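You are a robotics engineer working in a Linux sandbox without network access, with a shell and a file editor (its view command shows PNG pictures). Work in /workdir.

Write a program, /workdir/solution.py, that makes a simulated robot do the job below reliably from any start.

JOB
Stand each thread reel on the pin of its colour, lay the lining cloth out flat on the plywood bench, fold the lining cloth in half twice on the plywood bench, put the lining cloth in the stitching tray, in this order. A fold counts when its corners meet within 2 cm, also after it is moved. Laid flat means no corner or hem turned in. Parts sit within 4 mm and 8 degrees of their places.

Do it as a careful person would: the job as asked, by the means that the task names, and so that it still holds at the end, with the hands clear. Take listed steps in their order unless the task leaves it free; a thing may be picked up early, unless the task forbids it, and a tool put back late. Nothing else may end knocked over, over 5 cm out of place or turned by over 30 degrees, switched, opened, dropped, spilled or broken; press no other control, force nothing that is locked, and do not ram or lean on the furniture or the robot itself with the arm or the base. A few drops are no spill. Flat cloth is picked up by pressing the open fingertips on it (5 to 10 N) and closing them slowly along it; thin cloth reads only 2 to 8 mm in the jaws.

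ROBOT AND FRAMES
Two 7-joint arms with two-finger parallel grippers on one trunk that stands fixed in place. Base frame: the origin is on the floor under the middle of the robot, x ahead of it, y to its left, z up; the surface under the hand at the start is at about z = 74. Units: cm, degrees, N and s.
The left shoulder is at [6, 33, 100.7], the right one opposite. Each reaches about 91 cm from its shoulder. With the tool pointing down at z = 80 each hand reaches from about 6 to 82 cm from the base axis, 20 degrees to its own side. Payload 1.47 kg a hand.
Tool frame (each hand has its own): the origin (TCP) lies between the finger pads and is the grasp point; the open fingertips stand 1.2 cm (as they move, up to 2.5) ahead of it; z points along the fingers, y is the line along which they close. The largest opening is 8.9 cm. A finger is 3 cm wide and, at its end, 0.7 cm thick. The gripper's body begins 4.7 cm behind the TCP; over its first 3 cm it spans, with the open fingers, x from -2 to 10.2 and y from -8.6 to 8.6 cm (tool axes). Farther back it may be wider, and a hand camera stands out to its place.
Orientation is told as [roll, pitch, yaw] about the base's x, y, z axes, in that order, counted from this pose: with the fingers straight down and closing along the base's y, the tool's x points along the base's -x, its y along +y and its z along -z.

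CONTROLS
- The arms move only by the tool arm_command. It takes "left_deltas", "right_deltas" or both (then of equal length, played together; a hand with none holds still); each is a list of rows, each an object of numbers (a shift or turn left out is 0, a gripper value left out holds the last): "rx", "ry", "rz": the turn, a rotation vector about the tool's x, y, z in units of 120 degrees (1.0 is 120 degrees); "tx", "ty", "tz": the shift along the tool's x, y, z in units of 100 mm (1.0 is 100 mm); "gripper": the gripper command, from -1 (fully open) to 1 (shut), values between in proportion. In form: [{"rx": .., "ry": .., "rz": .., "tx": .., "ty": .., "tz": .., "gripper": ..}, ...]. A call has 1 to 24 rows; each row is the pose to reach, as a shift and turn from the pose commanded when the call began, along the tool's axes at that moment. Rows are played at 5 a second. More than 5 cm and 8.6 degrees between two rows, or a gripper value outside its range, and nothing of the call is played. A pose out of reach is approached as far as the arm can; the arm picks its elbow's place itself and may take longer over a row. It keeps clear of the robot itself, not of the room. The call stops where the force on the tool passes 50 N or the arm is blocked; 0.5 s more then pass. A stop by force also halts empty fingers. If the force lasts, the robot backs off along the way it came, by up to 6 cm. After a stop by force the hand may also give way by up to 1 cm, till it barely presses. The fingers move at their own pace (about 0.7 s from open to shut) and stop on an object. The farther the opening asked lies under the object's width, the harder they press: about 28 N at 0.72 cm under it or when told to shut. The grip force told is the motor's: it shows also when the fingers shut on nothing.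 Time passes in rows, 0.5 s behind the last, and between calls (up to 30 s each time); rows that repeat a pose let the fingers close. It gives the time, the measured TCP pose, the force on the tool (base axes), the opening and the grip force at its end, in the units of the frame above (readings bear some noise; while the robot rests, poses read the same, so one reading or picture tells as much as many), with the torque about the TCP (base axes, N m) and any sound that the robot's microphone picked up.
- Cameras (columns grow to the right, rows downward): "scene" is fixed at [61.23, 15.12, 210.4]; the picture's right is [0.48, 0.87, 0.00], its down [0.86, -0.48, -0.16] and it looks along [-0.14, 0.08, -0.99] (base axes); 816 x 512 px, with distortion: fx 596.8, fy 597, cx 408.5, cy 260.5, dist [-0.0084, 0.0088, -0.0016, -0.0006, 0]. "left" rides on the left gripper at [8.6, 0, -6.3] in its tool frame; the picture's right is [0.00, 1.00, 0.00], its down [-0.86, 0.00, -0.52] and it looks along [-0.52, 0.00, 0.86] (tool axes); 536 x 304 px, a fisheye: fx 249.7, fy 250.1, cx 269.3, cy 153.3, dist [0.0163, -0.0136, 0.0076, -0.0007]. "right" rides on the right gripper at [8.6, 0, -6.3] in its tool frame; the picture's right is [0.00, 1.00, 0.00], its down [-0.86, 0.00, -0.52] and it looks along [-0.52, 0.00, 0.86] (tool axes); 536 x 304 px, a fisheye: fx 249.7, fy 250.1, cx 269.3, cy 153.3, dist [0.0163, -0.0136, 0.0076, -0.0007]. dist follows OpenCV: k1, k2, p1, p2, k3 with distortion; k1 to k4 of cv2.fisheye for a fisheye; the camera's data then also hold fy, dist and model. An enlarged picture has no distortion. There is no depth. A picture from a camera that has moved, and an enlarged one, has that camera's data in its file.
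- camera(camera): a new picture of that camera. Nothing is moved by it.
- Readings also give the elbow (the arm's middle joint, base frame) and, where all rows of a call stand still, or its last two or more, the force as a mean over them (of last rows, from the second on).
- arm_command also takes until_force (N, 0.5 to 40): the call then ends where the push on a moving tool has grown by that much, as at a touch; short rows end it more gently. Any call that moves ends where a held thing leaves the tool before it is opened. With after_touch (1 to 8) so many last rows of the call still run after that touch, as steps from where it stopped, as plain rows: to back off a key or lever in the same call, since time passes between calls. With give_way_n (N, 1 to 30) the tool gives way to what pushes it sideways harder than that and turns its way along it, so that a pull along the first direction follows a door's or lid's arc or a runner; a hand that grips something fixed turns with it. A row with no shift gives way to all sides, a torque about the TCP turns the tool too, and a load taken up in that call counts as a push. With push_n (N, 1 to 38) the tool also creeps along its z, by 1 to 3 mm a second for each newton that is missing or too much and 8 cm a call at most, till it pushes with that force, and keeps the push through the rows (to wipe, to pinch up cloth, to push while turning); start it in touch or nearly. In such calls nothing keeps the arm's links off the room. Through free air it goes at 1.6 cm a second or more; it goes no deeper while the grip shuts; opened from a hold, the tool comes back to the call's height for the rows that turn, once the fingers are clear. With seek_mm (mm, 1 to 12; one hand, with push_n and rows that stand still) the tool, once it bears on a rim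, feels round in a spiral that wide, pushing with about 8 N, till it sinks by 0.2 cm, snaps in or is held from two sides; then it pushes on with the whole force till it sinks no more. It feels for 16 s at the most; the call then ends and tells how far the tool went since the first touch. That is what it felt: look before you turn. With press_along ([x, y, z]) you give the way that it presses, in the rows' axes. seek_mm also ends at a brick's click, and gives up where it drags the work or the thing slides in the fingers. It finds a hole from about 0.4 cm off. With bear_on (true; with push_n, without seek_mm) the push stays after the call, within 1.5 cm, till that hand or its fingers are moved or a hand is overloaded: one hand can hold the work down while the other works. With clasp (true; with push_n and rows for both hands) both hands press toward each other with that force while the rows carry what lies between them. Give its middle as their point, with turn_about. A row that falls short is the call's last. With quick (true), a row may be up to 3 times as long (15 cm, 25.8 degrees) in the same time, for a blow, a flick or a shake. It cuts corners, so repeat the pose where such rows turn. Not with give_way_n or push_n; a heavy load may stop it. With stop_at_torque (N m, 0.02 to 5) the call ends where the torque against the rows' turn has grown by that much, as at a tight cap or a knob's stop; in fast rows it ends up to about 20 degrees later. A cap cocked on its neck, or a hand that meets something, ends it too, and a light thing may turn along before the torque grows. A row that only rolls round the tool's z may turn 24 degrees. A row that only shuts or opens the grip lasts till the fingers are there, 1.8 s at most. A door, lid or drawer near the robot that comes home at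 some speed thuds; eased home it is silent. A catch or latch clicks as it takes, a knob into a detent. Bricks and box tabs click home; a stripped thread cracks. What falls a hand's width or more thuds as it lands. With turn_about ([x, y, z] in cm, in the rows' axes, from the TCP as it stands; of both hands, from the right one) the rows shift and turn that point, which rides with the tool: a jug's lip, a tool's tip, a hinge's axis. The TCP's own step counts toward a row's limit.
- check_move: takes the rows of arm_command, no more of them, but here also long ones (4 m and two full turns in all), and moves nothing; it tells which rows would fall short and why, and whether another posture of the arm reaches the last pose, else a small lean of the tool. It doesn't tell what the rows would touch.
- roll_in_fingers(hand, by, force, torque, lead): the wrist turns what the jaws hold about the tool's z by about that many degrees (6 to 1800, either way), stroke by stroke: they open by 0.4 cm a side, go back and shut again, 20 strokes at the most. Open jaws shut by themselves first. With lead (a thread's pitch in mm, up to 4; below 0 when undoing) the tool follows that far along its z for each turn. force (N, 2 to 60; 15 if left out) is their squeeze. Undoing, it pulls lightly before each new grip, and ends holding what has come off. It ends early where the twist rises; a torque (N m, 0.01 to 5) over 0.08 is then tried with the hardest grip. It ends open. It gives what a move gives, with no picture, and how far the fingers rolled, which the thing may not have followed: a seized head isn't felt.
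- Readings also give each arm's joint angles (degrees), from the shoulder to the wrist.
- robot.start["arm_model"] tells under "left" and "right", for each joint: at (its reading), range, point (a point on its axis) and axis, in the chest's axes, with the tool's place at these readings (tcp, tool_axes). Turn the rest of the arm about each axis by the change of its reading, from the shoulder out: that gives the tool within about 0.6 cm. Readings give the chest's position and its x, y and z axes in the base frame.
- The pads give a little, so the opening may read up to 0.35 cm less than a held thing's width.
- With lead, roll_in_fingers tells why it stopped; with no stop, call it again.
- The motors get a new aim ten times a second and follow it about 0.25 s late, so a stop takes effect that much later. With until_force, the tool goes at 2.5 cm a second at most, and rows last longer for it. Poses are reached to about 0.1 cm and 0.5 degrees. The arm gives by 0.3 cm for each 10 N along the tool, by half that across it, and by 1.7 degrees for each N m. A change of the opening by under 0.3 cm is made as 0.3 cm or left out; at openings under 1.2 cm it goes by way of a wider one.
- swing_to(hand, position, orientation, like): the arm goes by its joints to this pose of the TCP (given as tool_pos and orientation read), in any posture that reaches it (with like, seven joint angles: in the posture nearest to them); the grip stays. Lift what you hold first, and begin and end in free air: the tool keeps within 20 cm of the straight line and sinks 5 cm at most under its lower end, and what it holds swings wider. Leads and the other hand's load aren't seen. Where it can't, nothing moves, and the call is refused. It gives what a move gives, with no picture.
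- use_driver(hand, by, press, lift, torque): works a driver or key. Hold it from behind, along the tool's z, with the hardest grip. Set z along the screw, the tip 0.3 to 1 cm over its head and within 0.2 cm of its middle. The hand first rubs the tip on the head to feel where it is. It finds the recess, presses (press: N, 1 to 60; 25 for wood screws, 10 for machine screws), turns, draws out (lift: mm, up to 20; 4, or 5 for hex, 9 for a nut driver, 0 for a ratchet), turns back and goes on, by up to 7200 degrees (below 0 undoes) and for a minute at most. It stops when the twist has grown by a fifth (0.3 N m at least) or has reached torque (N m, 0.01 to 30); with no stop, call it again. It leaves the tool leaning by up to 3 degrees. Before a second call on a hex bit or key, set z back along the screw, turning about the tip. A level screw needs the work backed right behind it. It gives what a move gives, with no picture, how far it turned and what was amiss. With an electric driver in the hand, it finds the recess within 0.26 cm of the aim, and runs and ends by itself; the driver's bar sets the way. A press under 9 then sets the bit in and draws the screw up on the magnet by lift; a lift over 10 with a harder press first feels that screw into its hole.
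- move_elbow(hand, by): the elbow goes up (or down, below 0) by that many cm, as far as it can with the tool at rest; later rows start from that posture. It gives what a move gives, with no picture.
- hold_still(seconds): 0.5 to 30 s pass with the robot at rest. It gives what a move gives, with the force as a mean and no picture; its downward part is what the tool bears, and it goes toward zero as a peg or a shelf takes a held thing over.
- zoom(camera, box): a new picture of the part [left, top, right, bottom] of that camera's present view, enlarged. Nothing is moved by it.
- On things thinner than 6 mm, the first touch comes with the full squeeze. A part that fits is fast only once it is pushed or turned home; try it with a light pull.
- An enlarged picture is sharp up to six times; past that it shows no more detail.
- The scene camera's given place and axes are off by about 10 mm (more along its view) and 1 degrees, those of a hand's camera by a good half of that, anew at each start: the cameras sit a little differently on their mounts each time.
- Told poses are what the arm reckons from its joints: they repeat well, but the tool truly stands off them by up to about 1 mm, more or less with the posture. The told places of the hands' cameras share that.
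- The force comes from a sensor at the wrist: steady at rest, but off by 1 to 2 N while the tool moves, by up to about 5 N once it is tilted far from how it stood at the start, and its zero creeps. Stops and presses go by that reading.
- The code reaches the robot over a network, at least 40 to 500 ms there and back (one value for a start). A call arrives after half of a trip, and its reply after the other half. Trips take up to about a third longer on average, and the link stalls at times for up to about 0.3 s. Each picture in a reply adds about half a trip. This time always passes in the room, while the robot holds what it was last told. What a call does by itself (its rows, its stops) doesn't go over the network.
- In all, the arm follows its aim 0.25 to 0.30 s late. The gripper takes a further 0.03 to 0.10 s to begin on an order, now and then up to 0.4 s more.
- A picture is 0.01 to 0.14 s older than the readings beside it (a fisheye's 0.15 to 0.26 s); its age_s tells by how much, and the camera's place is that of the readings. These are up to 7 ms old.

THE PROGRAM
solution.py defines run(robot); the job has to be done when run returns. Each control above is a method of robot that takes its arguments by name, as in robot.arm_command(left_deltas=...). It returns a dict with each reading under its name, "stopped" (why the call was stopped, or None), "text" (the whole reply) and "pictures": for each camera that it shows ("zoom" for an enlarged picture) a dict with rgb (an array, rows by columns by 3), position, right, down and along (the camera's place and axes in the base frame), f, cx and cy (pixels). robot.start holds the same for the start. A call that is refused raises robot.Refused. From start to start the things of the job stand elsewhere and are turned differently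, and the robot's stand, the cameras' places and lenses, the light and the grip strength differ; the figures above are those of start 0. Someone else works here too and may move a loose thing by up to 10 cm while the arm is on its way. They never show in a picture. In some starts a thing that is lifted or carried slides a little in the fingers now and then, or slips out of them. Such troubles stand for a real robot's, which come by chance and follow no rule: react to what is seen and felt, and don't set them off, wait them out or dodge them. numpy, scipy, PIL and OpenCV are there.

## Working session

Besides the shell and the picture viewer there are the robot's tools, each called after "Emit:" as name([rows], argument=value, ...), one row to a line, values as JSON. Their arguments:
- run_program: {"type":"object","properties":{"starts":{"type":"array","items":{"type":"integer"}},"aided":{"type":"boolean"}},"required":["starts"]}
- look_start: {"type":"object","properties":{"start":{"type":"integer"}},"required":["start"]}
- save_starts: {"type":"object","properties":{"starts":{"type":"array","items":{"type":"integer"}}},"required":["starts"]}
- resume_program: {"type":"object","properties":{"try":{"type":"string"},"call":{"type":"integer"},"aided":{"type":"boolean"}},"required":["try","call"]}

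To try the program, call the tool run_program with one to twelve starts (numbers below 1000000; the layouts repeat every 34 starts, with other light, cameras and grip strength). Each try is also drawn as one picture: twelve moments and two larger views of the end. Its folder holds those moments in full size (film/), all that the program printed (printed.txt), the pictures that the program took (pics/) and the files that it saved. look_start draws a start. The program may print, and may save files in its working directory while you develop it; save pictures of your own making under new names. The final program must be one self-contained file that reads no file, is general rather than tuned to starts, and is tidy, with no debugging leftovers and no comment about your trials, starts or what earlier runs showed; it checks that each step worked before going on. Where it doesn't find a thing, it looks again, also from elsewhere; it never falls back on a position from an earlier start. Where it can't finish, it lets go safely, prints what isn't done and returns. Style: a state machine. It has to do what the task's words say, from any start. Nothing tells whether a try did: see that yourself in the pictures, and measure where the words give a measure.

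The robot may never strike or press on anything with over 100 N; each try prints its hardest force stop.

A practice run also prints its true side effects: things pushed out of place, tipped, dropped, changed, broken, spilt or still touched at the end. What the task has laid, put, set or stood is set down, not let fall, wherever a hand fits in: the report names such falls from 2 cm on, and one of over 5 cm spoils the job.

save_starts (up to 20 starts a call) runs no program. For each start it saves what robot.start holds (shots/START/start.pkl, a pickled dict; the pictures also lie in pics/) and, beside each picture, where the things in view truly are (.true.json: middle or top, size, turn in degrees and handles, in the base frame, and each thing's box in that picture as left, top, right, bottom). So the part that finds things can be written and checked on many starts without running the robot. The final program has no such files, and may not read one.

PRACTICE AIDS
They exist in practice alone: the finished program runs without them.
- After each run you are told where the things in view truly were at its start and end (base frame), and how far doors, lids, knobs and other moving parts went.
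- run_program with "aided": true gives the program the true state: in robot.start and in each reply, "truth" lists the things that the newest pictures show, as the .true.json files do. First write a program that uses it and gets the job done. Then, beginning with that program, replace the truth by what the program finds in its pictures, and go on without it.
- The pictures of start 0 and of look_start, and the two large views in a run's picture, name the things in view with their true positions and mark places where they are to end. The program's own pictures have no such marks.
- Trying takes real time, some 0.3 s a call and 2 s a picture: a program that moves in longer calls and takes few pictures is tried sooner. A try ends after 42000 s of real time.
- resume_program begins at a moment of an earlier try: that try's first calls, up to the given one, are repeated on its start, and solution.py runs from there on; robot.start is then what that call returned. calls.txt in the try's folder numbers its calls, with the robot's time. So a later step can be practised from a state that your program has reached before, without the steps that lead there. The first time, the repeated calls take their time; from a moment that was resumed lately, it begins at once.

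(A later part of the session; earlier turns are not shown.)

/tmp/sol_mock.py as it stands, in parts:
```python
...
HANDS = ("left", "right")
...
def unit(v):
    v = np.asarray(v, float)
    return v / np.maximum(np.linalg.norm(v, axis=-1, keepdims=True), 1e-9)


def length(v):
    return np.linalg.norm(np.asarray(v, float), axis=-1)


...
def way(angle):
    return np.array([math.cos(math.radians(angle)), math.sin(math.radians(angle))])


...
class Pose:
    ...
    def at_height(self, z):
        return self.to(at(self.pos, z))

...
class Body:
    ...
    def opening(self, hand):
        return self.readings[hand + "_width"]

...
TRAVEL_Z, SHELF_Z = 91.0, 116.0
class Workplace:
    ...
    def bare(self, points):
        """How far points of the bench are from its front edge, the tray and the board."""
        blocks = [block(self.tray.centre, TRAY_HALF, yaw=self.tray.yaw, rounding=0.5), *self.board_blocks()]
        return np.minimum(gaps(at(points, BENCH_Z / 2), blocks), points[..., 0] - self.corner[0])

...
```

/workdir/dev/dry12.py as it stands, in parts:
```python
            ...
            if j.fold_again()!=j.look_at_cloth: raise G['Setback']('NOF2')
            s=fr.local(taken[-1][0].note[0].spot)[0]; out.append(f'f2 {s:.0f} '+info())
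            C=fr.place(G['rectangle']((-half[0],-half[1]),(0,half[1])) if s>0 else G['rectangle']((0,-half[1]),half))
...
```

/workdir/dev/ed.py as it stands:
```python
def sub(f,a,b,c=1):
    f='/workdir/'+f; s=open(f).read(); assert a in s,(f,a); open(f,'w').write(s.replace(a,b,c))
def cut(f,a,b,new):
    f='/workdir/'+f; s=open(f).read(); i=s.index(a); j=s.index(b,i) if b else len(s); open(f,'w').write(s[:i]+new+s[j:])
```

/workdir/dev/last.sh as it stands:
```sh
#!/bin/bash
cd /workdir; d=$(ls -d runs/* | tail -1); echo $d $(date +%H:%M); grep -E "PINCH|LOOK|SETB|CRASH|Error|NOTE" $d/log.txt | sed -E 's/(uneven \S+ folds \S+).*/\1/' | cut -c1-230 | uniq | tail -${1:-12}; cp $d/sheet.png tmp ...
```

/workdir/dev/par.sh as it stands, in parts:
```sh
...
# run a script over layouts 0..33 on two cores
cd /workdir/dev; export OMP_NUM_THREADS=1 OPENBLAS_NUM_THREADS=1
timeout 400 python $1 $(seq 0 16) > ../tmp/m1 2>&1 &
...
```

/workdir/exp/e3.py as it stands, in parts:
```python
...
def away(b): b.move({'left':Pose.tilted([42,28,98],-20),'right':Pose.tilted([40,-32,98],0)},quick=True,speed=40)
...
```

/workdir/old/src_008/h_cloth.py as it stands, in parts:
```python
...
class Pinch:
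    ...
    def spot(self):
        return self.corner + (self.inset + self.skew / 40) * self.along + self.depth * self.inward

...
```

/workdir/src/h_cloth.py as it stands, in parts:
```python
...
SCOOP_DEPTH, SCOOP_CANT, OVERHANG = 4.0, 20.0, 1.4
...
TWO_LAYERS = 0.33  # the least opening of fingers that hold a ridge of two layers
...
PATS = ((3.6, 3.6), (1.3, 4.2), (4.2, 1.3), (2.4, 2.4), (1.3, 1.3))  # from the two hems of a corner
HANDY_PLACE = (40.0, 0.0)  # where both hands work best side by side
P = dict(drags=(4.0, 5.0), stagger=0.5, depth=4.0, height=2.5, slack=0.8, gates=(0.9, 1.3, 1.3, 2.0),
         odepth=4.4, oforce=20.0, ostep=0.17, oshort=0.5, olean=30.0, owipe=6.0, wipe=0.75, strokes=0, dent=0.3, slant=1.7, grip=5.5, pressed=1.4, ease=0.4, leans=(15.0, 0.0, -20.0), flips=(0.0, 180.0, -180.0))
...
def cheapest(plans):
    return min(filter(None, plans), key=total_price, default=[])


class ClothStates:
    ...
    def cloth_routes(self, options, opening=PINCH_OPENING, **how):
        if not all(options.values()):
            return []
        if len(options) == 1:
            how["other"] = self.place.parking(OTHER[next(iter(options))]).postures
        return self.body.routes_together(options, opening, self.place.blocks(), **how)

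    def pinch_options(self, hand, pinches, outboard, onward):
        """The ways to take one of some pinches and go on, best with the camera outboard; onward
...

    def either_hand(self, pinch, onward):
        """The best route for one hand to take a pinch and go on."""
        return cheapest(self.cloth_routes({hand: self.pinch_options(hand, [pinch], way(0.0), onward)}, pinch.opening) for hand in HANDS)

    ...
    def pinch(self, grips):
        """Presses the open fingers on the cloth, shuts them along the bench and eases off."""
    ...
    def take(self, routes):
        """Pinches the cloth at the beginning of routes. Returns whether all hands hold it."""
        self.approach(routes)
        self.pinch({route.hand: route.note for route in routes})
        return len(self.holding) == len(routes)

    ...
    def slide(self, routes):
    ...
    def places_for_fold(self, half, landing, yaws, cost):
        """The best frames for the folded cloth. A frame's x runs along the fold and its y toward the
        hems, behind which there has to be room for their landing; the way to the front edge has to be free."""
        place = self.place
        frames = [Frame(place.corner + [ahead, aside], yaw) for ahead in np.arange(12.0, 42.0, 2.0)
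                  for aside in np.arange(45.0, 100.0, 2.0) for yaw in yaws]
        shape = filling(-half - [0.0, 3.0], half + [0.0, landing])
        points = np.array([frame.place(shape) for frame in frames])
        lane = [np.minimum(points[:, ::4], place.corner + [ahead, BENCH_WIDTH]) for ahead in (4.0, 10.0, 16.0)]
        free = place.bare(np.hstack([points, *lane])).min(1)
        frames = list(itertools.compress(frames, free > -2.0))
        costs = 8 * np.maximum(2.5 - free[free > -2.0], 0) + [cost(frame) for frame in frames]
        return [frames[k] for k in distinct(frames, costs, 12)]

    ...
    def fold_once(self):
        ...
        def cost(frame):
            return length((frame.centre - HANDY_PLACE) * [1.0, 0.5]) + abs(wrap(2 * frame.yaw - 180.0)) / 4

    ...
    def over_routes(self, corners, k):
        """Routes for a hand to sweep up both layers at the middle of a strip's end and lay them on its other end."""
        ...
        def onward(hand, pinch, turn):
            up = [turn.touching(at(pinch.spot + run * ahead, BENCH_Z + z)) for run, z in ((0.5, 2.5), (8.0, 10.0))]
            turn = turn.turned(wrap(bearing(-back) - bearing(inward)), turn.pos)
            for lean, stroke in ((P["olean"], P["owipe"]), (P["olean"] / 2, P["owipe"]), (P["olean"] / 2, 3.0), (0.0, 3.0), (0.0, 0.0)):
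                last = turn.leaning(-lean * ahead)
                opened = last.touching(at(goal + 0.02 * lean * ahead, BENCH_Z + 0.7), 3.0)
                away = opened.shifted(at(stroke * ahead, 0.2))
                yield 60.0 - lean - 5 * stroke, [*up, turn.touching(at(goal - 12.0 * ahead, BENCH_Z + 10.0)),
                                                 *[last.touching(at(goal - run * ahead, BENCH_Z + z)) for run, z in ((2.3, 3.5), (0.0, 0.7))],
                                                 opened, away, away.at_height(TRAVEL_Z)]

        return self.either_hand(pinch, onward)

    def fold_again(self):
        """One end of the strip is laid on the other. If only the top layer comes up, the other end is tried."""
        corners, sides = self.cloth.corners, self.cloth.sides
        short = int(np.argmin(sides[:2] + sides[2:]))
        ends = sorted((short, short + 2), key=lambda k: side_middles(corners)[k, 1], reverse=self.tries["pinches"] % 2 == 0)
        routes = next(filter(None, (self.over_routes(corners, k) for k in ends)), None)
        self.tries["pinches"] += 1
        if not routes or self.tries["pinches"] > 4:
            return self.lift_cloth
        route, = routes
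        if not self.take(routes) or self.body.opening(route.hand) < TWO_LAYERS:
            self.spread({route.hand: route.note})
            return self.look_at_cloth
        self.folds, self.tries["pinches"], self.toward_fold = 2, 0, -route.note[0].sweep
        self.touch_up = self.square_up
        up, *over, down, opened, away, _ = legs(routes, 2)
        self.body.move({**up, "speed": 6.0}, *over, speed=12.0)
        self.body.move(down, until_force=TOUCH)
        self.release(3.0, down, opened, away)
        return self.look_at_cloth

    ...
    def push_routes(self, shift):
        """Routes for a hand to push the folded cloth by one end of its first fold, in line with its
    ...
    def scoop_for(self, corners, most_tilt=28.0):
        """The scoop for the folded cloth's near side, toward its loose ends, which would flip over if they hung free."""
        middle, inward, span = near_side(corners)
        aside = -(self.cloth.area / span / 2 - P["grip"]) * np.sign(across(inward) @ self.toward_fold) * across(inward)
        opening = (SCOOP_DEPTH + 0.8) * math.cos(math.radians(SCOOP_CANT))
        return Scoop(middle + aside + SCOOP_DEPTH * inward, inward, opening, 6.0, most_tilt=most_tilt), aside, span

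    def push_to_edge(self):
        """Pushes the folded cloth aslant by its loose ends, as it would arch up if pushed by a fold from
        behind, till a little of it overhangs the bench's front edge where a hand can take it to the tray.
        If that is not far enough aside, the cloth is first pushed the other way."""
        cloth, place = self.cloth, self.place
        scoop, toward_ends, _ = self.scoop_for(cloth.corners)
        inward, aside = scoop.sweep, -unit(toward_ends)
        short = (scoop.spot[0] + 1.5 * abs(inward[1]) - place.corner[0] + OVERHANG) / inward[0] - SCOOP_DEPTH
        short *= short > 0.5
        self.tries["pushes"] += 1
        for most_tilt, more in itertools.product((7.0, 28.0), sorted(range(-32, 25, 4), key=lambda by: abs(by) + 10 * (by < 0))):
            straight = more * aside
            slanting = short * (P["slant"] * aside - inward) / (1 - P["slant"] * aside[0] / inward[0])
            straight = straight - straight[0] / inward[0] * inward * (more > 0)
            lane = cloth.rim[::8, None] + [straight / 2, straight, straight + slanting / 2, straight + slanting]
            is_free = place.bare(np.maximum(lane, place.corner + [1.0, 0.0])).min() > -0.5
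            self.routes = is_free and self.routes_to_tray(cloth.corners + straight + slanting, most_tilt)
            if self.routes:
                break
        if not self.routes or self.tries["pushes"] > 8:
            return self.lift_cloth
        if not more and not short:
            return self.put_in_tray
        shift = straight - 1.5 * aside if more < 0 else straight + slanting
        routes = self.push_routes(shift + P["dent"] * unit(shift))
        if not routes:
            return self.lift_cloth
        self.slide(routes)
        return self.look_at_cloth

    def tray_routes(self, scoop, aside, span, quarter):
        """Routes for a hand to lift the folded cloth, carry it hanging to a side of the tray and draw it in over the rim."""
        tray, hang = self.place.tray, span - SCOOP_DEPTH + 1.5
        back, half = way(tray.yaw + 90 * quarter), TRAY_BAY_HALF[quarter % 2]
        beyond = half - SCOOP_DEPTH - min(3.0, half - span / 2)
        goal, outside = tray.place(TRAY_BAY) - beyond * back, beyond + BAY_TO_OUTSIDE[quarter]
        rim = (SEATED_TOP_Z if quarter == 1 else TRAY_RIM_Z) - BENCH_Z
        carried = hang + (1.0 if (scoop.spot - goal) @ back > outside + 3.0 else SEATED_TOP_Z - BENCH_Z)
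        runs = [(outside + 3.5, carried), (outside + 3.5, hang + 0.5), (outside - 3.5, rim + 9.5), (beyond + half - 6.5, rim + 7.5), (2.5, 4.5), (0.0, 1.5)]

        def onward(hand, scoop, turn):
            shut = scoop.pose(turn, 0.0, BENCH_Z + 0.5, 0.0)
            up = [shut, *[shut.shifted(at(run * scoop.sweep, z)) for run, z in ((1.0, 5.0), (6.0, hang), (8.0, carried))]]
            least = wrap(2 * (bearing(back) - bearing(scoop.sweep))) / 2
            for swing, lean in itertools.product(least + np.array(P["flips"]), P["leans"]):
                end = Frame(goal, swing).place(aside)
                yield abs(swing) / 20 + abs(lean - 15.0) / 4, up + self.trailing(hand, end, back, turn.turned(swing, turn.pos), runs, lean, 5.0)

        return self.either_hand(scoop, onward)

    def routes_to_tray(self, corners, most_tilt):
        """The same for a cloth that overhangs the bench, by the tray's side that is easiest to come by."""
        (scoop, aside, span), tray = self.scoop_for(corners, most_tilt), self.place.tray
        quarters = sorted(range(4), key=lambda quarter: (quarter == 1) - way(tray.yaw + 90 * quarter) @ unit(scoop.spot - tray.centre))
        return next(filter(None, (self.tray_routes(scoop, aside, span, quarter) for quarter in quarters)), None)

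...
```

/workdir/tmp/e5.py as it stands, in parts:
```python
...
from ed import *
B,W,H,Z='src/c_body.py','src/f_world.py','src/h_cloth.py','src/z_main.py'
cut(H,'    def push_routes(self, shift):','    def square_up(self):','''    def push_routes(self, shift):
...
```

View /workdir/tmp/a.png

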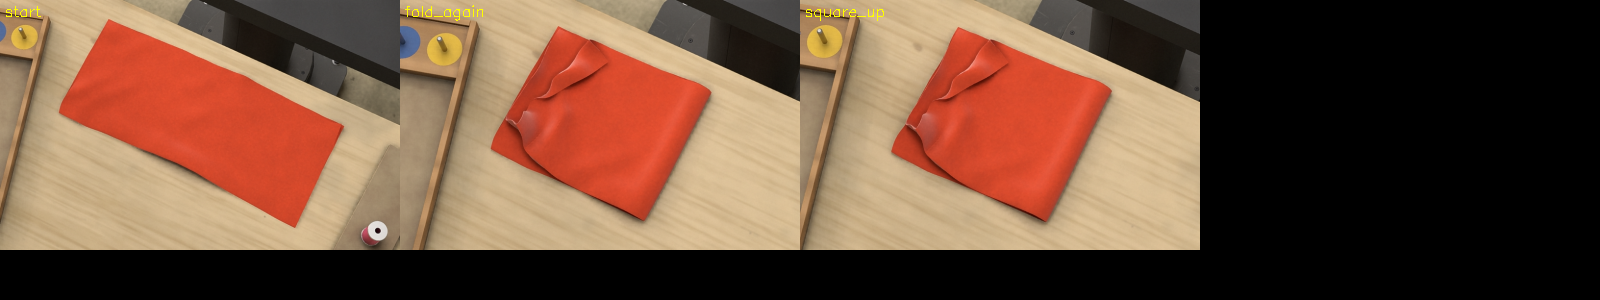

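```bash
cd /workdir; ls -d runs/* | tail -3; for r in 078 079; do sed -n '/STATE fold_again/,/NOTE fold_again/p' runs/${r}_start9/log.txt | grep -v "^        " | cut -c1-170 | sed -n 6,28p; done
```

```text
runs/077_start9
runs/078_start9
runs/079_start9
      C 28.8,23.7,74.9 28.8,24.3,74.3 28.8,-19.2,74.1 29.2,-18.8,74.2 0.51 75.1
  #9 [321.1s real 13 cpu 2] arm_c  L [37.78 22.67 76.21] h-1 l[-0. -1.] w5.87 F[-1.4  0.6  3. ] T[-0.   -0.01 -0.04]
      C 28.8,23.7,74.8 28.8,24.3,74.3 28.8,-19.2,74.1 29.2,-18.8,74.2 0.5 75.1
  #10 [322.2s real 17 cpu 2] arm_c  L [37.8  22.63 76.16] h-1 l[-0. -1.] w6.07 F[-6.2  2.7 18.9] T[ 0.22 -0.09 -0.06]
      C 28.9,23.7,74.8 28.9,24.3,74.3 28.8,-19.2,74.1 29.2,-18.8,74.2 0.51 75.1
  #11 [326.4s real 37 cpu 2] arm_c  L [37.66 19.81 76.71] h-1 l[-0. -3.] w0.4 F[ 0.3  0.5 -0.1] T[-0.1  -0.02  0.01]
      C 29.9,22.8,76.4 30.5,23.6,74.1 28.8,-19.0,74.1 29.2,-18.5,74.2 0.47 76.4
  PINCH left spot [37.64 19.67] in -91 ridge False open 5.9 F 20.0 h-1 lean [ 0. -0.] -> w 0.4
  #12 [331.4s real 60 cpu 2] arm_c  L [ 37.7  -13.32  79.88] h0 l[ 0. 15.] w0.4 F[0.1 0.7 0.1] T[-0.15 -0.03  0.01]
      C 29.4,-11.2,79.0 29.6,-10.1,77.0 28.8,-19.0,74.1 29.2,-18.5,74.2 0.25 79.4
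  #13 [333.8s real 72 cpu 2] arm_c {'until_force': 15.0} L [ 37.76 -15.57  77.37] h0 l[-0. 15.] w0.44 F[-0.5  1.2  1.1] T[-0.07  0.05 -0.01]
      C 29.6,-13.0,76.8 29.9,-11.9,75.6 28.8,-19.0,74.1 29.2,-18.5,74.2 0.25 76.8
  #14 [336.3s real 83 cpu 2] arm_c  L [ 37.71 -16.04  77.57] h0 l[-0. 15.] w2.99 F[-0.1  0.7 -0.3] T[-0.1   0.01 -0.  ]
      C 29.3,-18.8,75.7 29.2,-18.1,76.1 28.8,-19.0,74.1 29.2,-18.5,74.2 0.25 76.6
  #15 [339.4s real 90 cpu 2] arm_c  L [ 37.61 -18.82  91.04] h0 l[ 0. 15.] w2.99 F[ 0.   1.2 -0.8] T[-0.15 -0.02 -0.02]
      C 29.3,-19.2,74.2 29.0,-18.8,74.7 28.8,-19.0,74.1 29.2,-18.5,74.2 0.26 75.8
STATE look_at_cloth
  #16 [342.2s real 92 cpu 2] swing  L [34.15 43.25 95.03] h5 l[-0. -0.] w2.99 F[-0.1  0.3 -0.2] T[-0.05  0.02 -0.01] dq 87 off 0.3
  #17 camera scene
  #18 zoom scene
  LOOK #18 area 403 sides [21.62 18.31 21.66 18.55] uneven 0.4 folds 1 stuck 0 (0.26, [[29.3, -19.2, 74.2], [29.0, -18.8, 74.7], [28.8, -19.0, 74.1], [29.2, -18.5, 74.2]]
NOTE fold_again S 0.7 29.3,-19.2,74.2 29.0,-18.8,74.7 28.8,-19.0,74.1 29.2,-18.5,74.2 75.8 [2.99, 3.52]
      C 28.8,23.7,74.9 28.8,24.3,74.3 28.8,-19.2,74.1 29.2,-18.8,74.2 0.51 75.1
  #9 [321.3s real 14 cpu 2] arm_c  L [37.82 22.65 76.21] h-1 l[ 0. -1.] w5.87 F[-0.1  0.7  3.7] T[-0.03 -0.05  0.01]
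      C 28.9,23.7,74.8 28.8,24.3,74.3 28.8,-19.2,74.1 29.2,-18.8,74.2 0.5 75.1
  #10 [322.4s real 19 cpu 2] arm_c  L [37.84 22.71 76.13] h-1 l[-0. -1.] w6.12 F[-4.6  2.1 18.2] T[ 0.13 -0.06 -0.05]
      C 28.9,23.7,74.8 28.8,24.3,74.2 28.8,-19.2,74.1 29.2,-18.8,74.2 0.51 75.1
  #11 [326.6s real 43 cpu 2] arm_c  L [37.66 19.8  76.65] h-1 l[ 0. -3.] w0.53 F[-0.1  0.8  0.9] T[-0.08  0.02 -0.01]
      C 29.9,22.3,77.2 30.7,24.0,74.1 28.8,-18.9,74.1 29.2,-18.5,74.2 0.46 77.2
  PINCH left spot [37.64 19.67] in -91 ridge False open 5.9 F 20.0 h-1 lean [ 0. -0.] -> w 0.53
  #12 [331.6s real 69 cpu 2] arm_c  L [ 37.79 -13.32  79.92] h0 l[-0. 15.] w0.48 F[-0.2  0.9 -0.2] T[-0.14  0.02 -0.  ]
      C 29.2,-11.3,79.3 30.6,-9.2,76.4 28.8,-18.9,74.1 29.2,-18.5,74.2 0.24 80.2
  #13 [334.0s real 83 cpu 2] arm_c {'until_force': 15.0} L [ 37.71 -15.57  77.3 ] h-0 l[-0. 15.] w0.48 F[-0.4  0.7  0. ] T[-0.08  0.04 -0.  ]
      C 29.3,-13.7,77.6 30.5,-11.3,76.3 28.8,-18.9,74.1 29.2,-18.5,74.2 0.24 78.2
  #14 [336.7s real 100 cpu 2] arm_c  L [ 37.7  -15.9   77.66] h0 l[ 0. 15.] w2.99 F[-0.1  0.7 -0.4] T[-0.11  0.01 -0.  ]
      C 29.2,-18.5,74.3 29.9,-11.7,76.7 28.8,-18.9,74.1 29.2,-18.5,74.2 0.24 78.2
  #15 [339.6s real 110 cpu 2] arm_c  L [ 37.65 -18.98  90.96] h0 l[ 0. 15.] w2.99 F[-0.3  0.7 -0.7] T[-0.08  0.04 -0.  ]
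      C 29.2,-18.5,74.3 30.6,-10.8,74.7 28.8,-18.9,74.1 29.2,-18.5,74.2 0.24 78.7
STATE look_at_cloth
  #16 [342.5s real 112 cpu 2] swing  L [34.19 43.3  95.01] h5 l[ 0. -0.] w2.99 F[-0.1  0.2  0.1] T[-0.03  0.02 -0.01] dq 88 off 0.2
  #17 camera scene
  #18 zoom scene
  LOOK #18 area 400 sides [21.42 18.13 21.54 18.74] uneven 0.5 folds 1 stuck 0 (0.24, [[29.2, -18.5, 74.3], [30.6, -10.8, 74.7], [28.8, -18.9, 74.1], [29.2, -18.5, 74.2]]
NOTE fold_again S 8.3 29.2,-18.5,74.3 30.6,-10.8,74.7 28.8,-18.9,74.1 29.2,-18.5,74.2 78.7 [2.99, 3.52]
```

```bash
cd /workdir; cat > tmp/e6.py <<'E'
import sys; sys.path.insert(0,'/workdir/dev')
from ed import *
B,W,H,Z='src/c_body.py','src/f_world.py','src/h_cloth.py','src/z_main.py'
cut(H,'        ends = sorted((short, short + 2)','        if not self.take(routes) or self.body.opening(route.hand) < TWO_LAYERS','''        plans = sorted(filter(None, (self.over_routes(corners, k) for k in (short, short + 2))), key=total_price)
        if not plans or self.tries["pinches"] > 3:
            return self.lift_cloth
        route, = routes = plans[self.tries["pinches"] % len(plans)]
        self.tries["pinches"] += 1
''')
sub(H,'yield 60.0 - lean - 5 * stroke,','yield 120.0 - 2 * lean - 10 * stroke,')
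E
python tmp/e6.py; ./build.sh exp/dbg.py; cp solution.py /tmp/sol_mock.py; cd dev; sed -i "s/out.append(f'f2 {s:.0f} '+info())/r=taken[-1][0]; out.append(f'f2 {s:.0f} '+info()+f' L{length(r.keys[-2].lean):.0f} s{length(r.keys[-2].pos-r.keys[-3].pos):.0f}')/" dry12.py; export SOL=/tmp/sol_mock.py; ./par.sh dry12.py | sed -E 's/ \| pat[lr]*\([0-9]+s\)//; s/ room/ r/g; s/ top[0-9]+//g' | cut -c1-260
```

```text
0 | 20 | f1 n14 [36. 43.]/-90 free1(3s) | f2 14 l l0 r2.4 L0 s0 | sq0 | Setback('NOPUSH [36. 51.]') | f2 14 l l0 r2.4 L0 s0 | sq0 | Setback('NOPUSH [36. 51.]')
1 | 20 | f1D n1 [40. 15.]/90 free3(1s) | f2 14 l l0 r0.2 L30 s6 | sq8 | Setback('NOPUSH [40.  8.]') | f2 -14 l l0 r0.3 L0 s3 | sq0 | p[-11. -18.]o8 | D r l0 r0.3 sw-38(8s)
2 | 25 | f1D n1 [41.  6.]/90 free4(1s) | f2 14 l l7 r0.9 L31 s6 | sq8 | p[-7. 11.]o8 | D r l0 r1.0 sw-59(2s) | f2 -14 l l0 r2.1 L15 s3 | sq8 | p[ -7. -11.]o8 | D r l0 r3.0 sw-59(2s)
3 | 20 | f1D n1 [38. 11.]/90 free4(1s) | f2 14 l l7 r0.8 L17 s6 | sq8 | p[ 0. -5.]o8 | Setback('NOPUSH [38. -1.]') | f2 -14 l l0 r1.9 L15 s3 | sq8 | p[ -9. -15.]o8 | D r l7 r0.5 sw22(5s)
4 | 25 | f1D n1 [41. 18.]/98 free2(1s) | f2 14 l l7 r1.3 L31 s6 | sq0 | p[ 1. -5.]o8 | Setback('NOPUSH [43.  6.]') | f2 -14 l l0 r0.5 L15 s3 | sq0 | p[ -6. -13.]o8 | D r l7 r1.0 sw-12(6s)
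5 | 20 | f1D n1 [38.  5.]/90 free5(1s) | f2 -14 l l0 r2.4 L30 s6 | sq8 | Setback('NOPUSH [38. 13.]') | f2 14 l l0 r1.5 L30 s6 | sq8 | Setback('NOPUSH [38. -2.]')
6 | 20 | f1D n1 [40.  7.]/90 free3(1s) | f2 -14 l l0 r1.1 L30 s6 | sq8 | p[-11. -18.]o8 | D r l0 r0.3 sw-82(2s) | f2 14 l l0 r1.5 L0 s3 | sq8 | p[ 0. -5.]o8 | Setback('NOPUSH [40. -5.]')
7 | 20 | f1D n1 [40.  5.]/90 free3(1s) | f2 -14 l l16 r0.3 L22 s3 | sq8 | p[-11. -18.]o8 | D r l0 r0.3 sw-6(2s) | f2 14 l l0 r0.2 L0 s3 | sq0 | p[ 0. -5.]o8 | Setback('NOPUSH [40. -7.]')
8 | 25 | f1D n1 [41. 10.]/90 free2(0s) | f2 14 l l0 r0.1 L30 s6 | sq8 | p[-7. 12.]o8 | D r l0 r1.0 sw-35(1s) | f2 -14 l l0 r0.3 L0 s3 | sq0 | p[ -7. -12.]o8 | D r l0 r1.0 sw-35(1s)
9 | 25 | f1D n1 [41.  0.]/90 free4(0s) | f2 -14 l l0 r2.4 L30 s6 | sq8 | p[ -7. -12.]o8 | D r l0 r0.9 sw-74(2s) | f2 14 l l0 r1.3 L15 s3 | sq8 | p[-7. 12.]o8 | D r l0 r0.9 sw-74(2s)
10 | 20 | f1D n1 [38.  7.]/90 free4(1s) | f2 -14 l l0 r2.8 L30 s6 | sq8 | p[ -9. -15.]o8 | D r l0 r0.3 sw-71(2s) | f2 14 l l0 r1.6 L15 s3 | sq8 | p[-9. 15.]o8 | D r l7 r0.1 sw-71(2s)
11 | 20 | f1D n1 [36. 15.]/90 free4(1s) | f2 14 l l7 r0.9 L31 s6 | sq8 | p[ 0. -5.]o8 | p[-7. 12.]o0 | D r l0 r0.2 sw-57(5s) | f2 -14 l l0 r1.1 L15 s3 | sq8 | p[ -7. -16.]o8 | D r l7 r0.5 sw-57(2s)
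12 | 25 | f1D n1 [41.  1.]/90 free5(1s) | f2 -14 l l0 r3.5 L30 s6 | sq8 | p[ -7. -11.]o8 | D r l7 r2.2 sw79(3s) | f2 14 r l0 r4.1 L30 s6 | sq8 | p[-7. 11.]o8 | D r l0 r0.2 sw-101(3s)
13 | 25 | f1D n1 [41. 12.]/90 free4(1s) | f2 -14 l l0 r1.1 L30 s6 | sq8 | p[ -7. -12.]o8 | D r l0 r0.9 sw-84(1s) | f2 14 l l0 r1.5 L0 s3 | sq8 | p[-7. 12.]o8 | D l l7 r1.7 sw-84(2s)
14 | 25 | f1D n1 [41. 10.]/90 free5(1s) | f2 -14 l l0 r2.4 L30 s6 | sq8 | p[ -7. -12.]o8 | D r l0 r1.9 sw-223(2s) | f2 14 l l0 r3.5 L30 s6 | sq8 | p[-7. 12.]o8 | D r l0 r1.9 sw-43(2s)
15 | 20 | f1D n1 [40.  3.]/90 free3(1s) | f2 -14 l l16 r0.6 L22 s3 | sq8 | p[-11. -18.]o8 | D r l0 r0.3 sw-87(2s) | f2 14 r l0 r0.8 L0 s3 | sq8 | p[-11.  18.]o8 | D r l7 r0.4 sw-87(1s)
16 | 25 | f1D n1 [39. 12.]/90 free2(1s) | f2 -14 l l0 r1.9 L0 s0 | sq0 | p[-5. -8.]o8 | D r l7 r2.3 sw-38(1s) | f2 -14 l l0 r1.9 L0 s0 | sq0 | p[-5. -8.]o8 | D r l7 r2.3 sw-38(1s)
17 | 25 | f1D n1 [41. 10.]/90 free3(0s) | f2 14 r l0 r0.2 L15 s3 | sq8 | p[-7. 12.]o8 | D r l7 r0.9 sw-81(1s) | f2 -14 r l0 r0.3 L0 s3 | sq0 | p[ -7. -12.]o8 | D r l7 r1.2 sw-81(1s)
18 | 25 | f1D n1 [41.  9.]/90 free1(1s) | f2 -14 l l0 r1.5 L0 s0 | sqNONE | p[ -7. -12.]o8 | D r l0 r1.6 sw63(1s) | f2 -14 l l0 r1.5 L0 s0 | sqNONE | p[ -7. -12.]o8 | D r l0 r1.6 sw63(1s)
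19 | 25 | f1D n1 [41. 14.]/90 free4(1s) | f2 -14 l l0 r1.8 L30 s6 | sq8 | p[ -7. -12.]o8 | D r l0 r1.0 sw-68(1s) | f2 14 l l0 r1.0 L15 s6 | sq8 | p[-7. 12.]o8 | D r l7 r0.9 sw-68(1s)
20 | 25 | f1D n1 [41.  9.]/90 free3(1s) | f2 -14 l l0 r0.1 L30 s6 | sq8 | p[ -7. -12.]o8 | D r l0 r1.0 sw-17(2s) | f2 14 l l0 r2.5 L0 s0 | sq8 | p[-7. 12.]o8 | D r l0 r1.0 sw-17(2s)
21 | 25 | f1D n1 [41. 14.]/90 free5(1s) | f2 14 l l0 r2.9 L30 s6 | sq8 | p[-7. 12.]o8 | D r l7 r1.4 sw-49(1s) | f2 -14 l l0 r1.0 L30 s6 | sq8 | p[ -7. -12.]o8 | D r l0 r0.9 sw-49(1s)
22 | 25 | f1D n1 [41.  0.]/90 free4(1s) | f2 -14 l l0 r2.1 L30 s6 | sq8 | p[ -7. -12.]o8 | D r l0 r0.9 sw-69(2s) | f2 14 l l7 r1.0 L17 s6 | sq8 | p[-7. 12.]o8 | D r l0 r0.9 sw-69(2s)
23 | 20 | f1D n1 [38.  3.]/90 free-0(1s) | f2 14 r l7 r0.2 L17 s6 | sq0 | p[-9. 15.]o8 | D r l0 r0.3 sw-25(2s) | f2 -14 l l16 r0.0 L22 s3 | sq0 | p[ -9. -15.]o8 | D r l0 r0.3 sw-25(2s)
24 | 25 | f1D n1 [41.  4.]/90 free5(1s) | f2 -14 l l0 r1.2 L30 s6 | sq8 | p[ -7. -12.]o8 | D r l0 r1.6 sw-70(2s) | f2 14 l l0 r0.9 L15 s6 | sq8 | p[-7. 12.]o8 | D r l0 r0.9 sw-70(2s)
25 | 20 | f1D n1 [40.  0.]/90 free4(1s) | f2 -14 l l0 r2.7 L30 s6 | sq8 | p[-11. -18.]o8 | D r l0 r0.4 sw-10(2s) | f2 14 r l0 r1.7 L30 s6 | sq8 | p[-11.  18.]o8 | D r l0 r0.4 sw-10(2s)
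26 | 25 | f1D n1 [39. 14.]/90 free3(1s) | f2 -14 l l0 r1.8 L30 s6 | sq8 | p[-5. -8.]o8 | D r l7 r0.7 sw-38(1s) | f2 14 l l0 r3.5 L30 s6 | sq8 | p[-5.  8.]o8 | D r l0 r0.9 sw-38(1s)
27 | 25 | f1D n1 [41. 10.]/90 free3(1s) | f2 14 l l0 r0.9 L0 s0 | sqNONE | p[-7. 12.]o8 | D r l0 r0.9 sw-91(1s) | f2 14 l l0 r0.9 L0 s0 | sqNONE | p[-7. 12.]o8 | D r l0 r0.9 sw-91(1s)
28 | 20 | f1D n1 [40. 16.]/90 free4(1s) | f2 14 l l16 r1.8 L34 s6 | sq8 | Setback('NOPUSH [40.  9.]') | f2 -14 l l0 r1.6 L15 s3 | sq8 | p[-11. -18.]o8 | D r l0 r0.4 sw76(9s)
29 | 20 | f1D n1 [36.  9.]/90 free5(1s) | f2 14 l l0 r3.5 L30 s6 | sq8 | p[-7. 12.]o8 | D r l0 r0.3 sw-40(2s) | f2 -14 l l7 r0.7 L31 s6 | sq8 | p[ -7. -12.]o8 | D r l0 r0.4 sw-40(2s)
30 | 20 | f1D n1 [40. 20.]/90 free2(1s) | f2 14 l l7 r0.0 L31 s6 | sq0 | Setback('NOPUSH [40. 13.]') | f2 -14 l l0 r1.0 L0 s0 | sq0 | p[-11. -18.]o8 | D l l7 r0.4 sw174(8s)
31 | 25 | f1D n1 [41. -1.]/90 free3(1s) | f2 -14 l l16 r0.9 L34 s6 | sq8 | p[ -7. -12.]o8 | D r l0 r0.9 sw-77(2s) | f2 14 l l7 r0.8 L17 s3 | sq8 | p[-7. 12.]o8 | D r l0 r0.9 sw-77(2s)
32 | 25 | f1D n1 [39. 28.]/90 free1(1s) | f2 14 l l16 r0.0 L16 s0 | sqNONE | p[ 0. -5.]o8 | Setback('NOPUSH [39. 16.]') | f2 14 l l16 r0.0 L16 s0 | sqNONE | p[ 0. -5.]o8 | Setback('NOPUSH [39. 16.]')
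33 | 25 | f1D n1 [41. 16.]/90 free3(1s) | f2 -14 l l0 r1.1 L30 s6 | sq8 | p[ -7. -12.]o8 | D r l7 r1.2 sw-15(1s) | f2 14 l l16 r0.9 L34 s6 | sq8 | p[-7. 12.]o8 | D r l7 r0.9 sw-15(1s)
```

```bash
cd /workdir; cat > tmp/e7.py <<'E'
import sys; sys.path.insert(0,'/workdir/dev')
from ed import *
B,W,H,Z='src/c_body.py','src/f_world.py','src/h_cloth.py','src/z_main.py'
cut(H,'    def push_to_edge(self):','    def tray_routes(self','''    def push_plans(self):
        """Yields the first and the whole shift of ways to push the folded cloth till a little of it overhangs
        the bench's front edge, the easiest first. As it would arch up if it were pushed from behind, it
        goes aslant, best by its loose ends, or zigzag."""
        cloth, place = self.cloth, self.place
        scoop, toward_ends, _ = self.scoop_for(cloth.corners)
        inward, aside = scoop.sweep, -unit(toward_ends)
        short = (scoop.spot[0] + 1.5 * abs(inward[1]) - place.corner[0] + OVERHANG) / inward[0] - SCOOP_DEPTH
        short *= short > 0.5
        enough = [side * P["slant"] * short / (1.0 - side * P["slant"] * aside[0] / inward[0]) for side in (1, -1)]
        for total in sorted({*enough, *range(-24, 25, 4)}, key=lambda by: abs(by - enough[0]) / 2 + 20 * (enough[1] < by < enough[0])):
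            ahead = short + total * aside[0] / inward[0]
            whole, run = total * aside - ahead * inward, max(P["slant"] * abs(ahead), abs(total), 1e-3)
            for turn in [total] if run < abs(total) + 1.0 else [(total + run) / 2, (total - run) / 2]:
                first = turn * aside - abs(turn) / run * ahead * inward
                lane = cloth.rim[::8, None] + [first / 2, first, (first + whole) / 2, whole]
                if place.bare(np.maximum(lane, place.corner + [1.0, 0.0])).min() > min(place.bare(cloth.rim).min(), 0.0) - 0.5:
                    yield first, whole

    def push_to_edge(self):
        """Pushes the folded cloth toward a place at the edge from which a hand can take it to the tray."""
        self.tries["pushes"] += 1
        for most_tilt, (first, whole) in itertools.product((7.0, 28.0), self.push_plans()) if self.tries["pushes"] < 9 else ():
            pushes = first.any() and self.push_routes(first + (P["dent"] if first @ self.toward_fold > 0 else 1.5) * unit(first))
            self.routes = (pushes or not first.any()) and self.routes_to_tray(self.cloth.corners + whole, most_tilt)
            if self.routes and not pushes:
                return self.put_in_tray
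            if self.routes:
                self.slide(pushes)
                return self.look_at_cloth
        return self.lift_cloth

''')
sub(H,'''    def either_hand(self, pinch, onward):
        """The best route for one hand to take a pinch and go on."""
        return cheapest(self.cloth_routes({hand: self.pinch_options(hand, [pinch], way(0.0), onward)}, pinch.opening) for hand in HANDS)''','''    def either_hand(self, pinch, onward, opening=None):
        """The best route for one hand to take a pinch and go on, perhaps with another opening."""
        return cheapest(self.cloth_routes({hand: self.pinch_options(hand, [pinch], way(0.0), onward)}, opening or pinch.opening) for hand in HANDS)''')
sub(H,'''                                                 opened, away, away.at_height(TRAVEL_Z)]

        return self.either_hand(pinch, onward)''','''                                                 opened, away, away.at_height(TRAVEL_Z)]

        return self.either_hand(pinch, onward, 3.0)''')
sub(H,'return length((frame.centre - HANDY_PLACE) * [1.0, 0.5])','return length((frame.centre - [self.place.corner[0] + 12.0, 0.0]) * [1.0, 0.5])')
sub(H,'HANDY_PLACE = (40.0, 0.0)  # where both hands work best side by side\n','')
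sub(H,'np.arange(12.0, 42.0, 2.0)','np.arange(12.0, 36.0, 1.0)')
E
python tmp/e7.py; dev/z.sh u1 "steps=7"; cp solution.py /tmp/sol_mock.py; cd dev; SOL=/tmp/sol_mock.py python dry12.py 9 5 | cut -c1-420
```

```text
9 | 25 | patlrll(2s) | f1D n1 [40.  0.]/90 free4(1s) | f2 -14 l l0 room2.7 L30 s6 | sq8 | p[ -6. -10.]o8 | D r l0 room0.9 top94 sw-74(2s) | f2 14 r l7 room0.9 L17 s6 | sq8 | p[-6. 10.]o8 | D r l0 room0.9 top94 sw-74(2s)
5 | 20 | patlrrl(2s) | f1D n1 [35.  3.]/90 free4(1s) | f2 -14 l l0 room2.7 L30 s6 | sq8 | Setback('NOPUSH [35. 11.]') | f2 14 r l0 room2.8 L30 s6 | sq8 | Setback('NOPUSH [35. -4.]')
```

Emit:
resume_program(try="074_start9", call=122, aided=true)

```text
start 9: the program ran to its end; ended at 480 s after 73 calls; force stops 0; side effects: none; picture: runs/080_start9/film.png
truly, at the start (base frame, cm): stitching tray middle [55.5, -36.1, 76.7], turned 106.0 degrees; thread reel middle [40.3, 48.7, 76.8], turned 136.0 degrees; thread reel middle [60.4, 38.8, 76.8], turned 157.0 degrees; thread reel middle [43.8, 34.9, 77.7], turned -94.0 degrees; thread reel middle [50.0, 34.4, 77.7], turned -94.0 degrees; thread reel middle [37.8, 26.0, 76.8], turned 85.0 degrees; lining cloth middle [52.6, 5.1, 76.2], its own corners [[56.8, 11.5, 74.1], [63.7, 3.3, 74.8], [47.3, -6.2, 74.1], [41.2, 14.5, 74.1]], 27% lying open; plywood bench top [64.5, -4.3, 74.0], turned -90.0 degrees; stitching tray top [58.9, -35.1, 74.5], turned 106.0 degrees; reel board middle [43.8, 34.9, 74.4], turned -94.0 degrees
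truly, at the end (base frame, cm): stitching tray middle [55.5, -36.1, 76.7], turned 106.0 degrees; thread reel middle [40.3, 48.7, 76.8], turned 136.0 degrees; thread reel middle [60.4, 38.8, 76.8], turned 157.0 degrees; thread reel middle [43.8, 34.9, 77.7], turned -94.0 degrees; thread reel middle [50.0, 34.4, 77.7], turned -94.0 degrees; thread reel middle [58.0, 45.5, 76.8], turned 111.0 degrees; lining cloth middle [62.2, -31.8, 75.3], its own corners [[70.7, -40.9, 74.8], [70.7, -40.1, 74.8], [70.6, -41.2, 74.7], [70.9, -40.7, 74.7]], 16% lying open; plywood bench top [64.5, -4.3, 74.0], turned -90.0 degrees; stitching tray top [58.9, -35.1, 74.5], turned 106.0 degrees; reel board middle [43.8, 34.9, 74.4], turned -94.0 degrees
```

```bash
cd /workdir; dev/last.sh 30
```

```text
runs/080_start9 05:49
  LOOK #4 area 795 sides [18.21 42.74 18.43 43.18] uneven 0.5 folds 1
NOTE start S 43.5 28.8,23.7,74.9 28.8,24.3,74.3 28.8,-19.2,74.1 29.2,-18.8,74.2 75.1 [3.48, 3.52]
  PINCH left spot [ 37.73 -14.49] in 90 ridge False open 5.9 F 20.0 h0 lean [-7. -0.] -> w 0.53
  LOOK #18 area 409 sides [18.58 21.66 18.78 21.77] uneven 0.5 folds 1
NOTE fold_again S 2.0 28.8,23.1,74.3 28.8,23.6,74.2 28.8,22.8,76.0 29.2,23.9,74.6 76.0 [2.99, 3.52]
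  LOOK #28 area 406 sides [18.68 21.41 18.97 21.25] uneven 0.5 folds 2
NOTE square_up S 1.9 28.7,21.2,74.4 28.8,21.7,74.2 28.7,21.0,76.0 29.1,21.9,74.6 76.0 [8.01, 3.52]
  LOOK #38 area 406 sides [21.3  18.71 21.18 19.14] uneven 0.6 folds 2
NOTE push_to_edge S 2.0 23.9,13.4,74.4 23.9,14.0,74.2 23.9,13.2,76.0 24.2,14.1,74.6 76.0 [8.01, 3.52]
  PINCH right spot [27.79  8.92] in 3 ridge True open 4.51052457977236 F 6.0 h93 lean [-0.  0.] -> w 0.84
  LOOK #51 area 408 sides [21.53 18.79 21.54 18.76] uneven 0.5 folds 2
NOTE put_in_tray S 1.8 23.6,13.6,74.5 23.6,13.9,74.4 24.1,13.5,76.1 24.0,14.2,74.8 76.1 [8.01, 4.95]
  PINCH right spot [27.81  9.22] in 3 ridge True open 4.51052457977236 F 6.0 h93 lean [-0.  0.] -> w 0.35
  LOOK #68 area 250 sides [22.6   8.17 18.33 17.81] uneven 2.1 folds 2
NOTE put_in_tray S 1.1 70.7,-40.9,74.8 70.7,-40.1,74.8 70.6,-41.2,74.7 70.9,-40.7,74.7 77.6 [8.01, 4.99]
```

View /workdir/tmp/a.png

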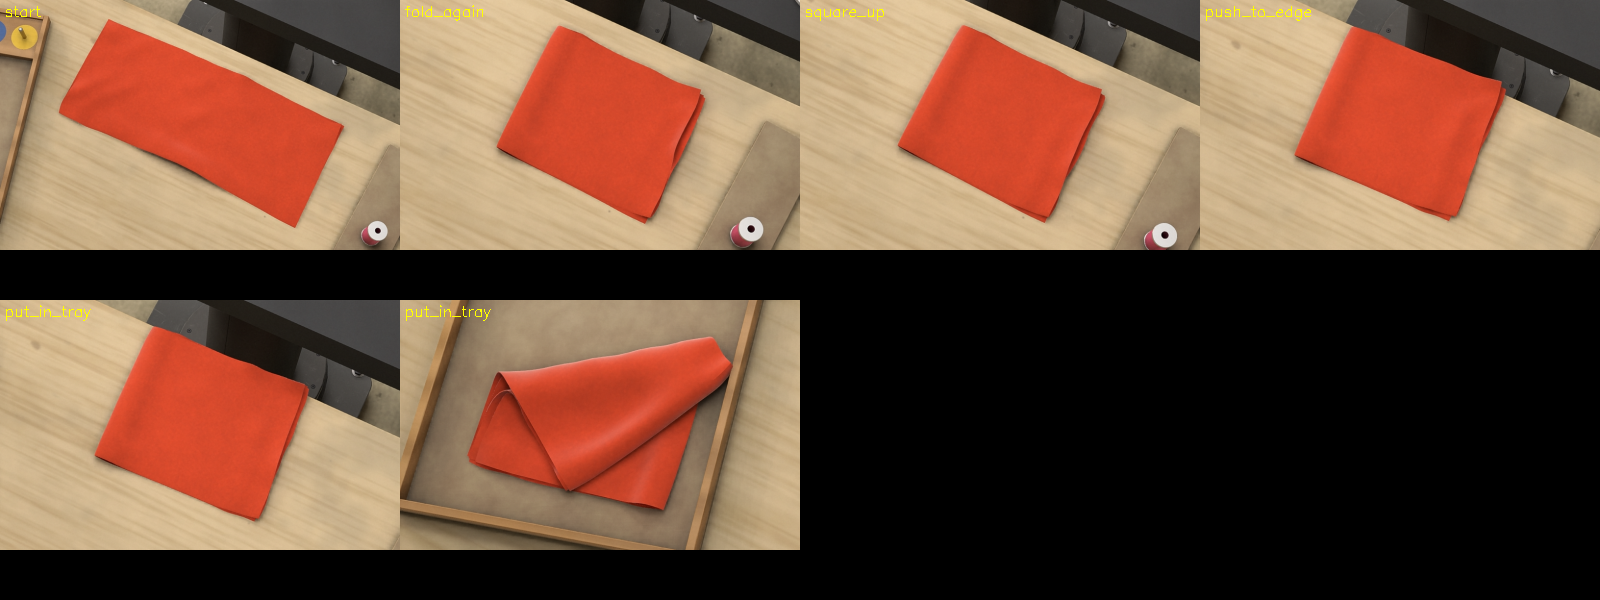

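```bash
cd /workdir; sed -n '/NOTE put_in_tray S 1.8/,$p' runs/080_start9/log.txt | grep -v "^        " | cut -c1-170 | sed -n 8,40p
```

```text
      C 23.6,13.6,74.5 23.6,13.9,74.4 24.1,13.5,76.1 24.0,14.2,74.8 0.26 76.1
  #56 [439.2s real 274 cpu 5] arm_c {'until_force': 15.0} R [24.22  9.04 77.21] h93 l[20.  1.] w4.55 F[-0.1 -0.4 -0.2] T[-0.04  0.04 -0.01]
      C 23.6,13.6,74.5 23.6,13.9,74.4 24.1,13.5,76.1 24.0,14.2,74.8 0.26 76.1
  #57 [440.8s real 277 cpu 5] arm_c  R [24.9   9.1  75.55] h93 l[20.  1.] w4.55 F[-0.7 -1.3  3.5] T[-0.11 -0.02  0.03]
      C 23.7,13.7,74.9 23.7,14.0,74.5 24.5,13.6,76.3 24.1,14.2,75.1 0.26 76.3
  #58 [451.9s real 338 cpu 5] arm_c  R [27.08  9.2  77.  ] h93 l[0. 0.] w0.35 F[-0.4 -0.3  0.6] T[-0.01  0.06 -0.01]
      C 26.6,13.9,76.6 25.9,14.0,76.0 27.0,13.8,76.8 26.6,14.3,76.4 0.24 76.8
  PINCH right spot [27.81  9.22] in 3 ridge True open 4.51052457977236 F 6.0 h93 lean [-0.  0.] -> w 0.35
  #59 [454.7s real 354 cpu 5] arm_c  R [28.83  9.32 81.8 ] h93 l[-0. -0.] w0.35 F[ 0.4 -0.1 -0.4] T[ 0.04  0.03 -0.  ]
      C 28.6,14.0,81.4 28.2,14.3,80.9 29.1,13.9,81.6 28.7,14.4,81.2 0.22 81.6
  TRAIL hands 1 dir -74 run 24 right [ 65.75 -39.38  75.5 ] h16 l[0. 0.]
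  #60 [460.5s real 386 cpu 5] arm_c  R [ 59.26 -16.78  93.4 ] h16 l[ 0. -0.] w0.35 F[ 0.2  0.  -0.4] T[ 0.02 -0.03 -0.01]
      C 63.8,-15.5,92.8 64.1,-14.9,92.3 63.7,-16.2,93.1 64.2,-15.9,92.6 0.08 93.1
  #61 [462.2s real 395 cpu 5] arm_c  R [ 59.26 -16.78  93.4 ] h16 l[ 0. -0.] w0.35 F[ 0.2  0.  -0.5] T[ 0.03 -0.02 -0.02]
      C 63.8,-15.5,92.8 64.1,-15.0,92.3 63.7,-16.2,93.1 64.2,-15.9,92.6 0.08 93.1
  #62 [466.2s real 418 cpu 5] arm_c  R [ 65.19 -36.97  80.99] h16 l[0. 0.] w0.35 F[0. 0. 0.] T[ 0.05  0.01 -0.01]
      C 69.7,-35.7,80.4 70.0,-35.3,80.0 69.6,-36.3,80.6 70.1,-36.0,80.2 0.14 80.6
  #63 [469.3s real 437 cpu 6] arm_c {'until_force': 15.0} R [ 65.88 -39.32  78.38] h16 l[ 0. -0.] w0.4 F[-0.4  0.7  6.9] T[ 0.16 -0.09  0.01]
      C 70.5,-38.2,77.9 70.5,-38.1,78.1 70.3,-39.0,77.9 70.8,-38.7,77.5 0.15 78.3
  #64 [471.6s real 449 cpu 6] arm_c  R [ 66.06 -41.09  77.25] h16 l[-0.  0.] w5.04 F[-0.1  0.1  0.2] T[ 0.04  0.03 -0.  ]
      C 70.7,-40.9,75.3 70.6,-40.2,75.3 70.5,-41.2,74.7 70.9,-40.8,74.7 0.16 77.9
  #65 [474.8s real 458 cpu 6] arm_c  R [ 66.18 -41.09  90.88] h16 l[-0.  0.] w4.99 F[ 0.  -0.2 -0.2] T[0.05 0.02 0.  ]
      C 70.7,-40.9,74.8 70.7,-40.1,74.8 70.6,-41.2,74.7 70.9,-40.7,74.7 0.16 77.6
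STATE look_at_cloth
  #66 [478.1s real 460 cpu 6] swing  R [ 20.98 -58.98 100.97] h-45 l[-0.  0.] w4.99 F[ 0.  -0.1  0. ] T[ 0.04 -0.02 -0.  ] dq 65 off 2.0
  #67 camera scene
  #68 zoom scene
  LOOK #68 area 250 sides [22.6   8.17 18.33 17.81] uneven 2.1 folds 2 stuck 0 (0.16, [[70.7, -40.9, 74.8], [70.7, -40.1, 74.8], [70.6, -41.2, 74.7], [70.9, -40.7, 74.7]]
NOTE put_in_tray S 1.1 70.7,-40.9,74.8 70.7,-40.1,74.8 70.6,-41.2,74.7 70.9,-40.7,74.7 77.6 [8.01, 4.99]
  #69 zoom scene
```

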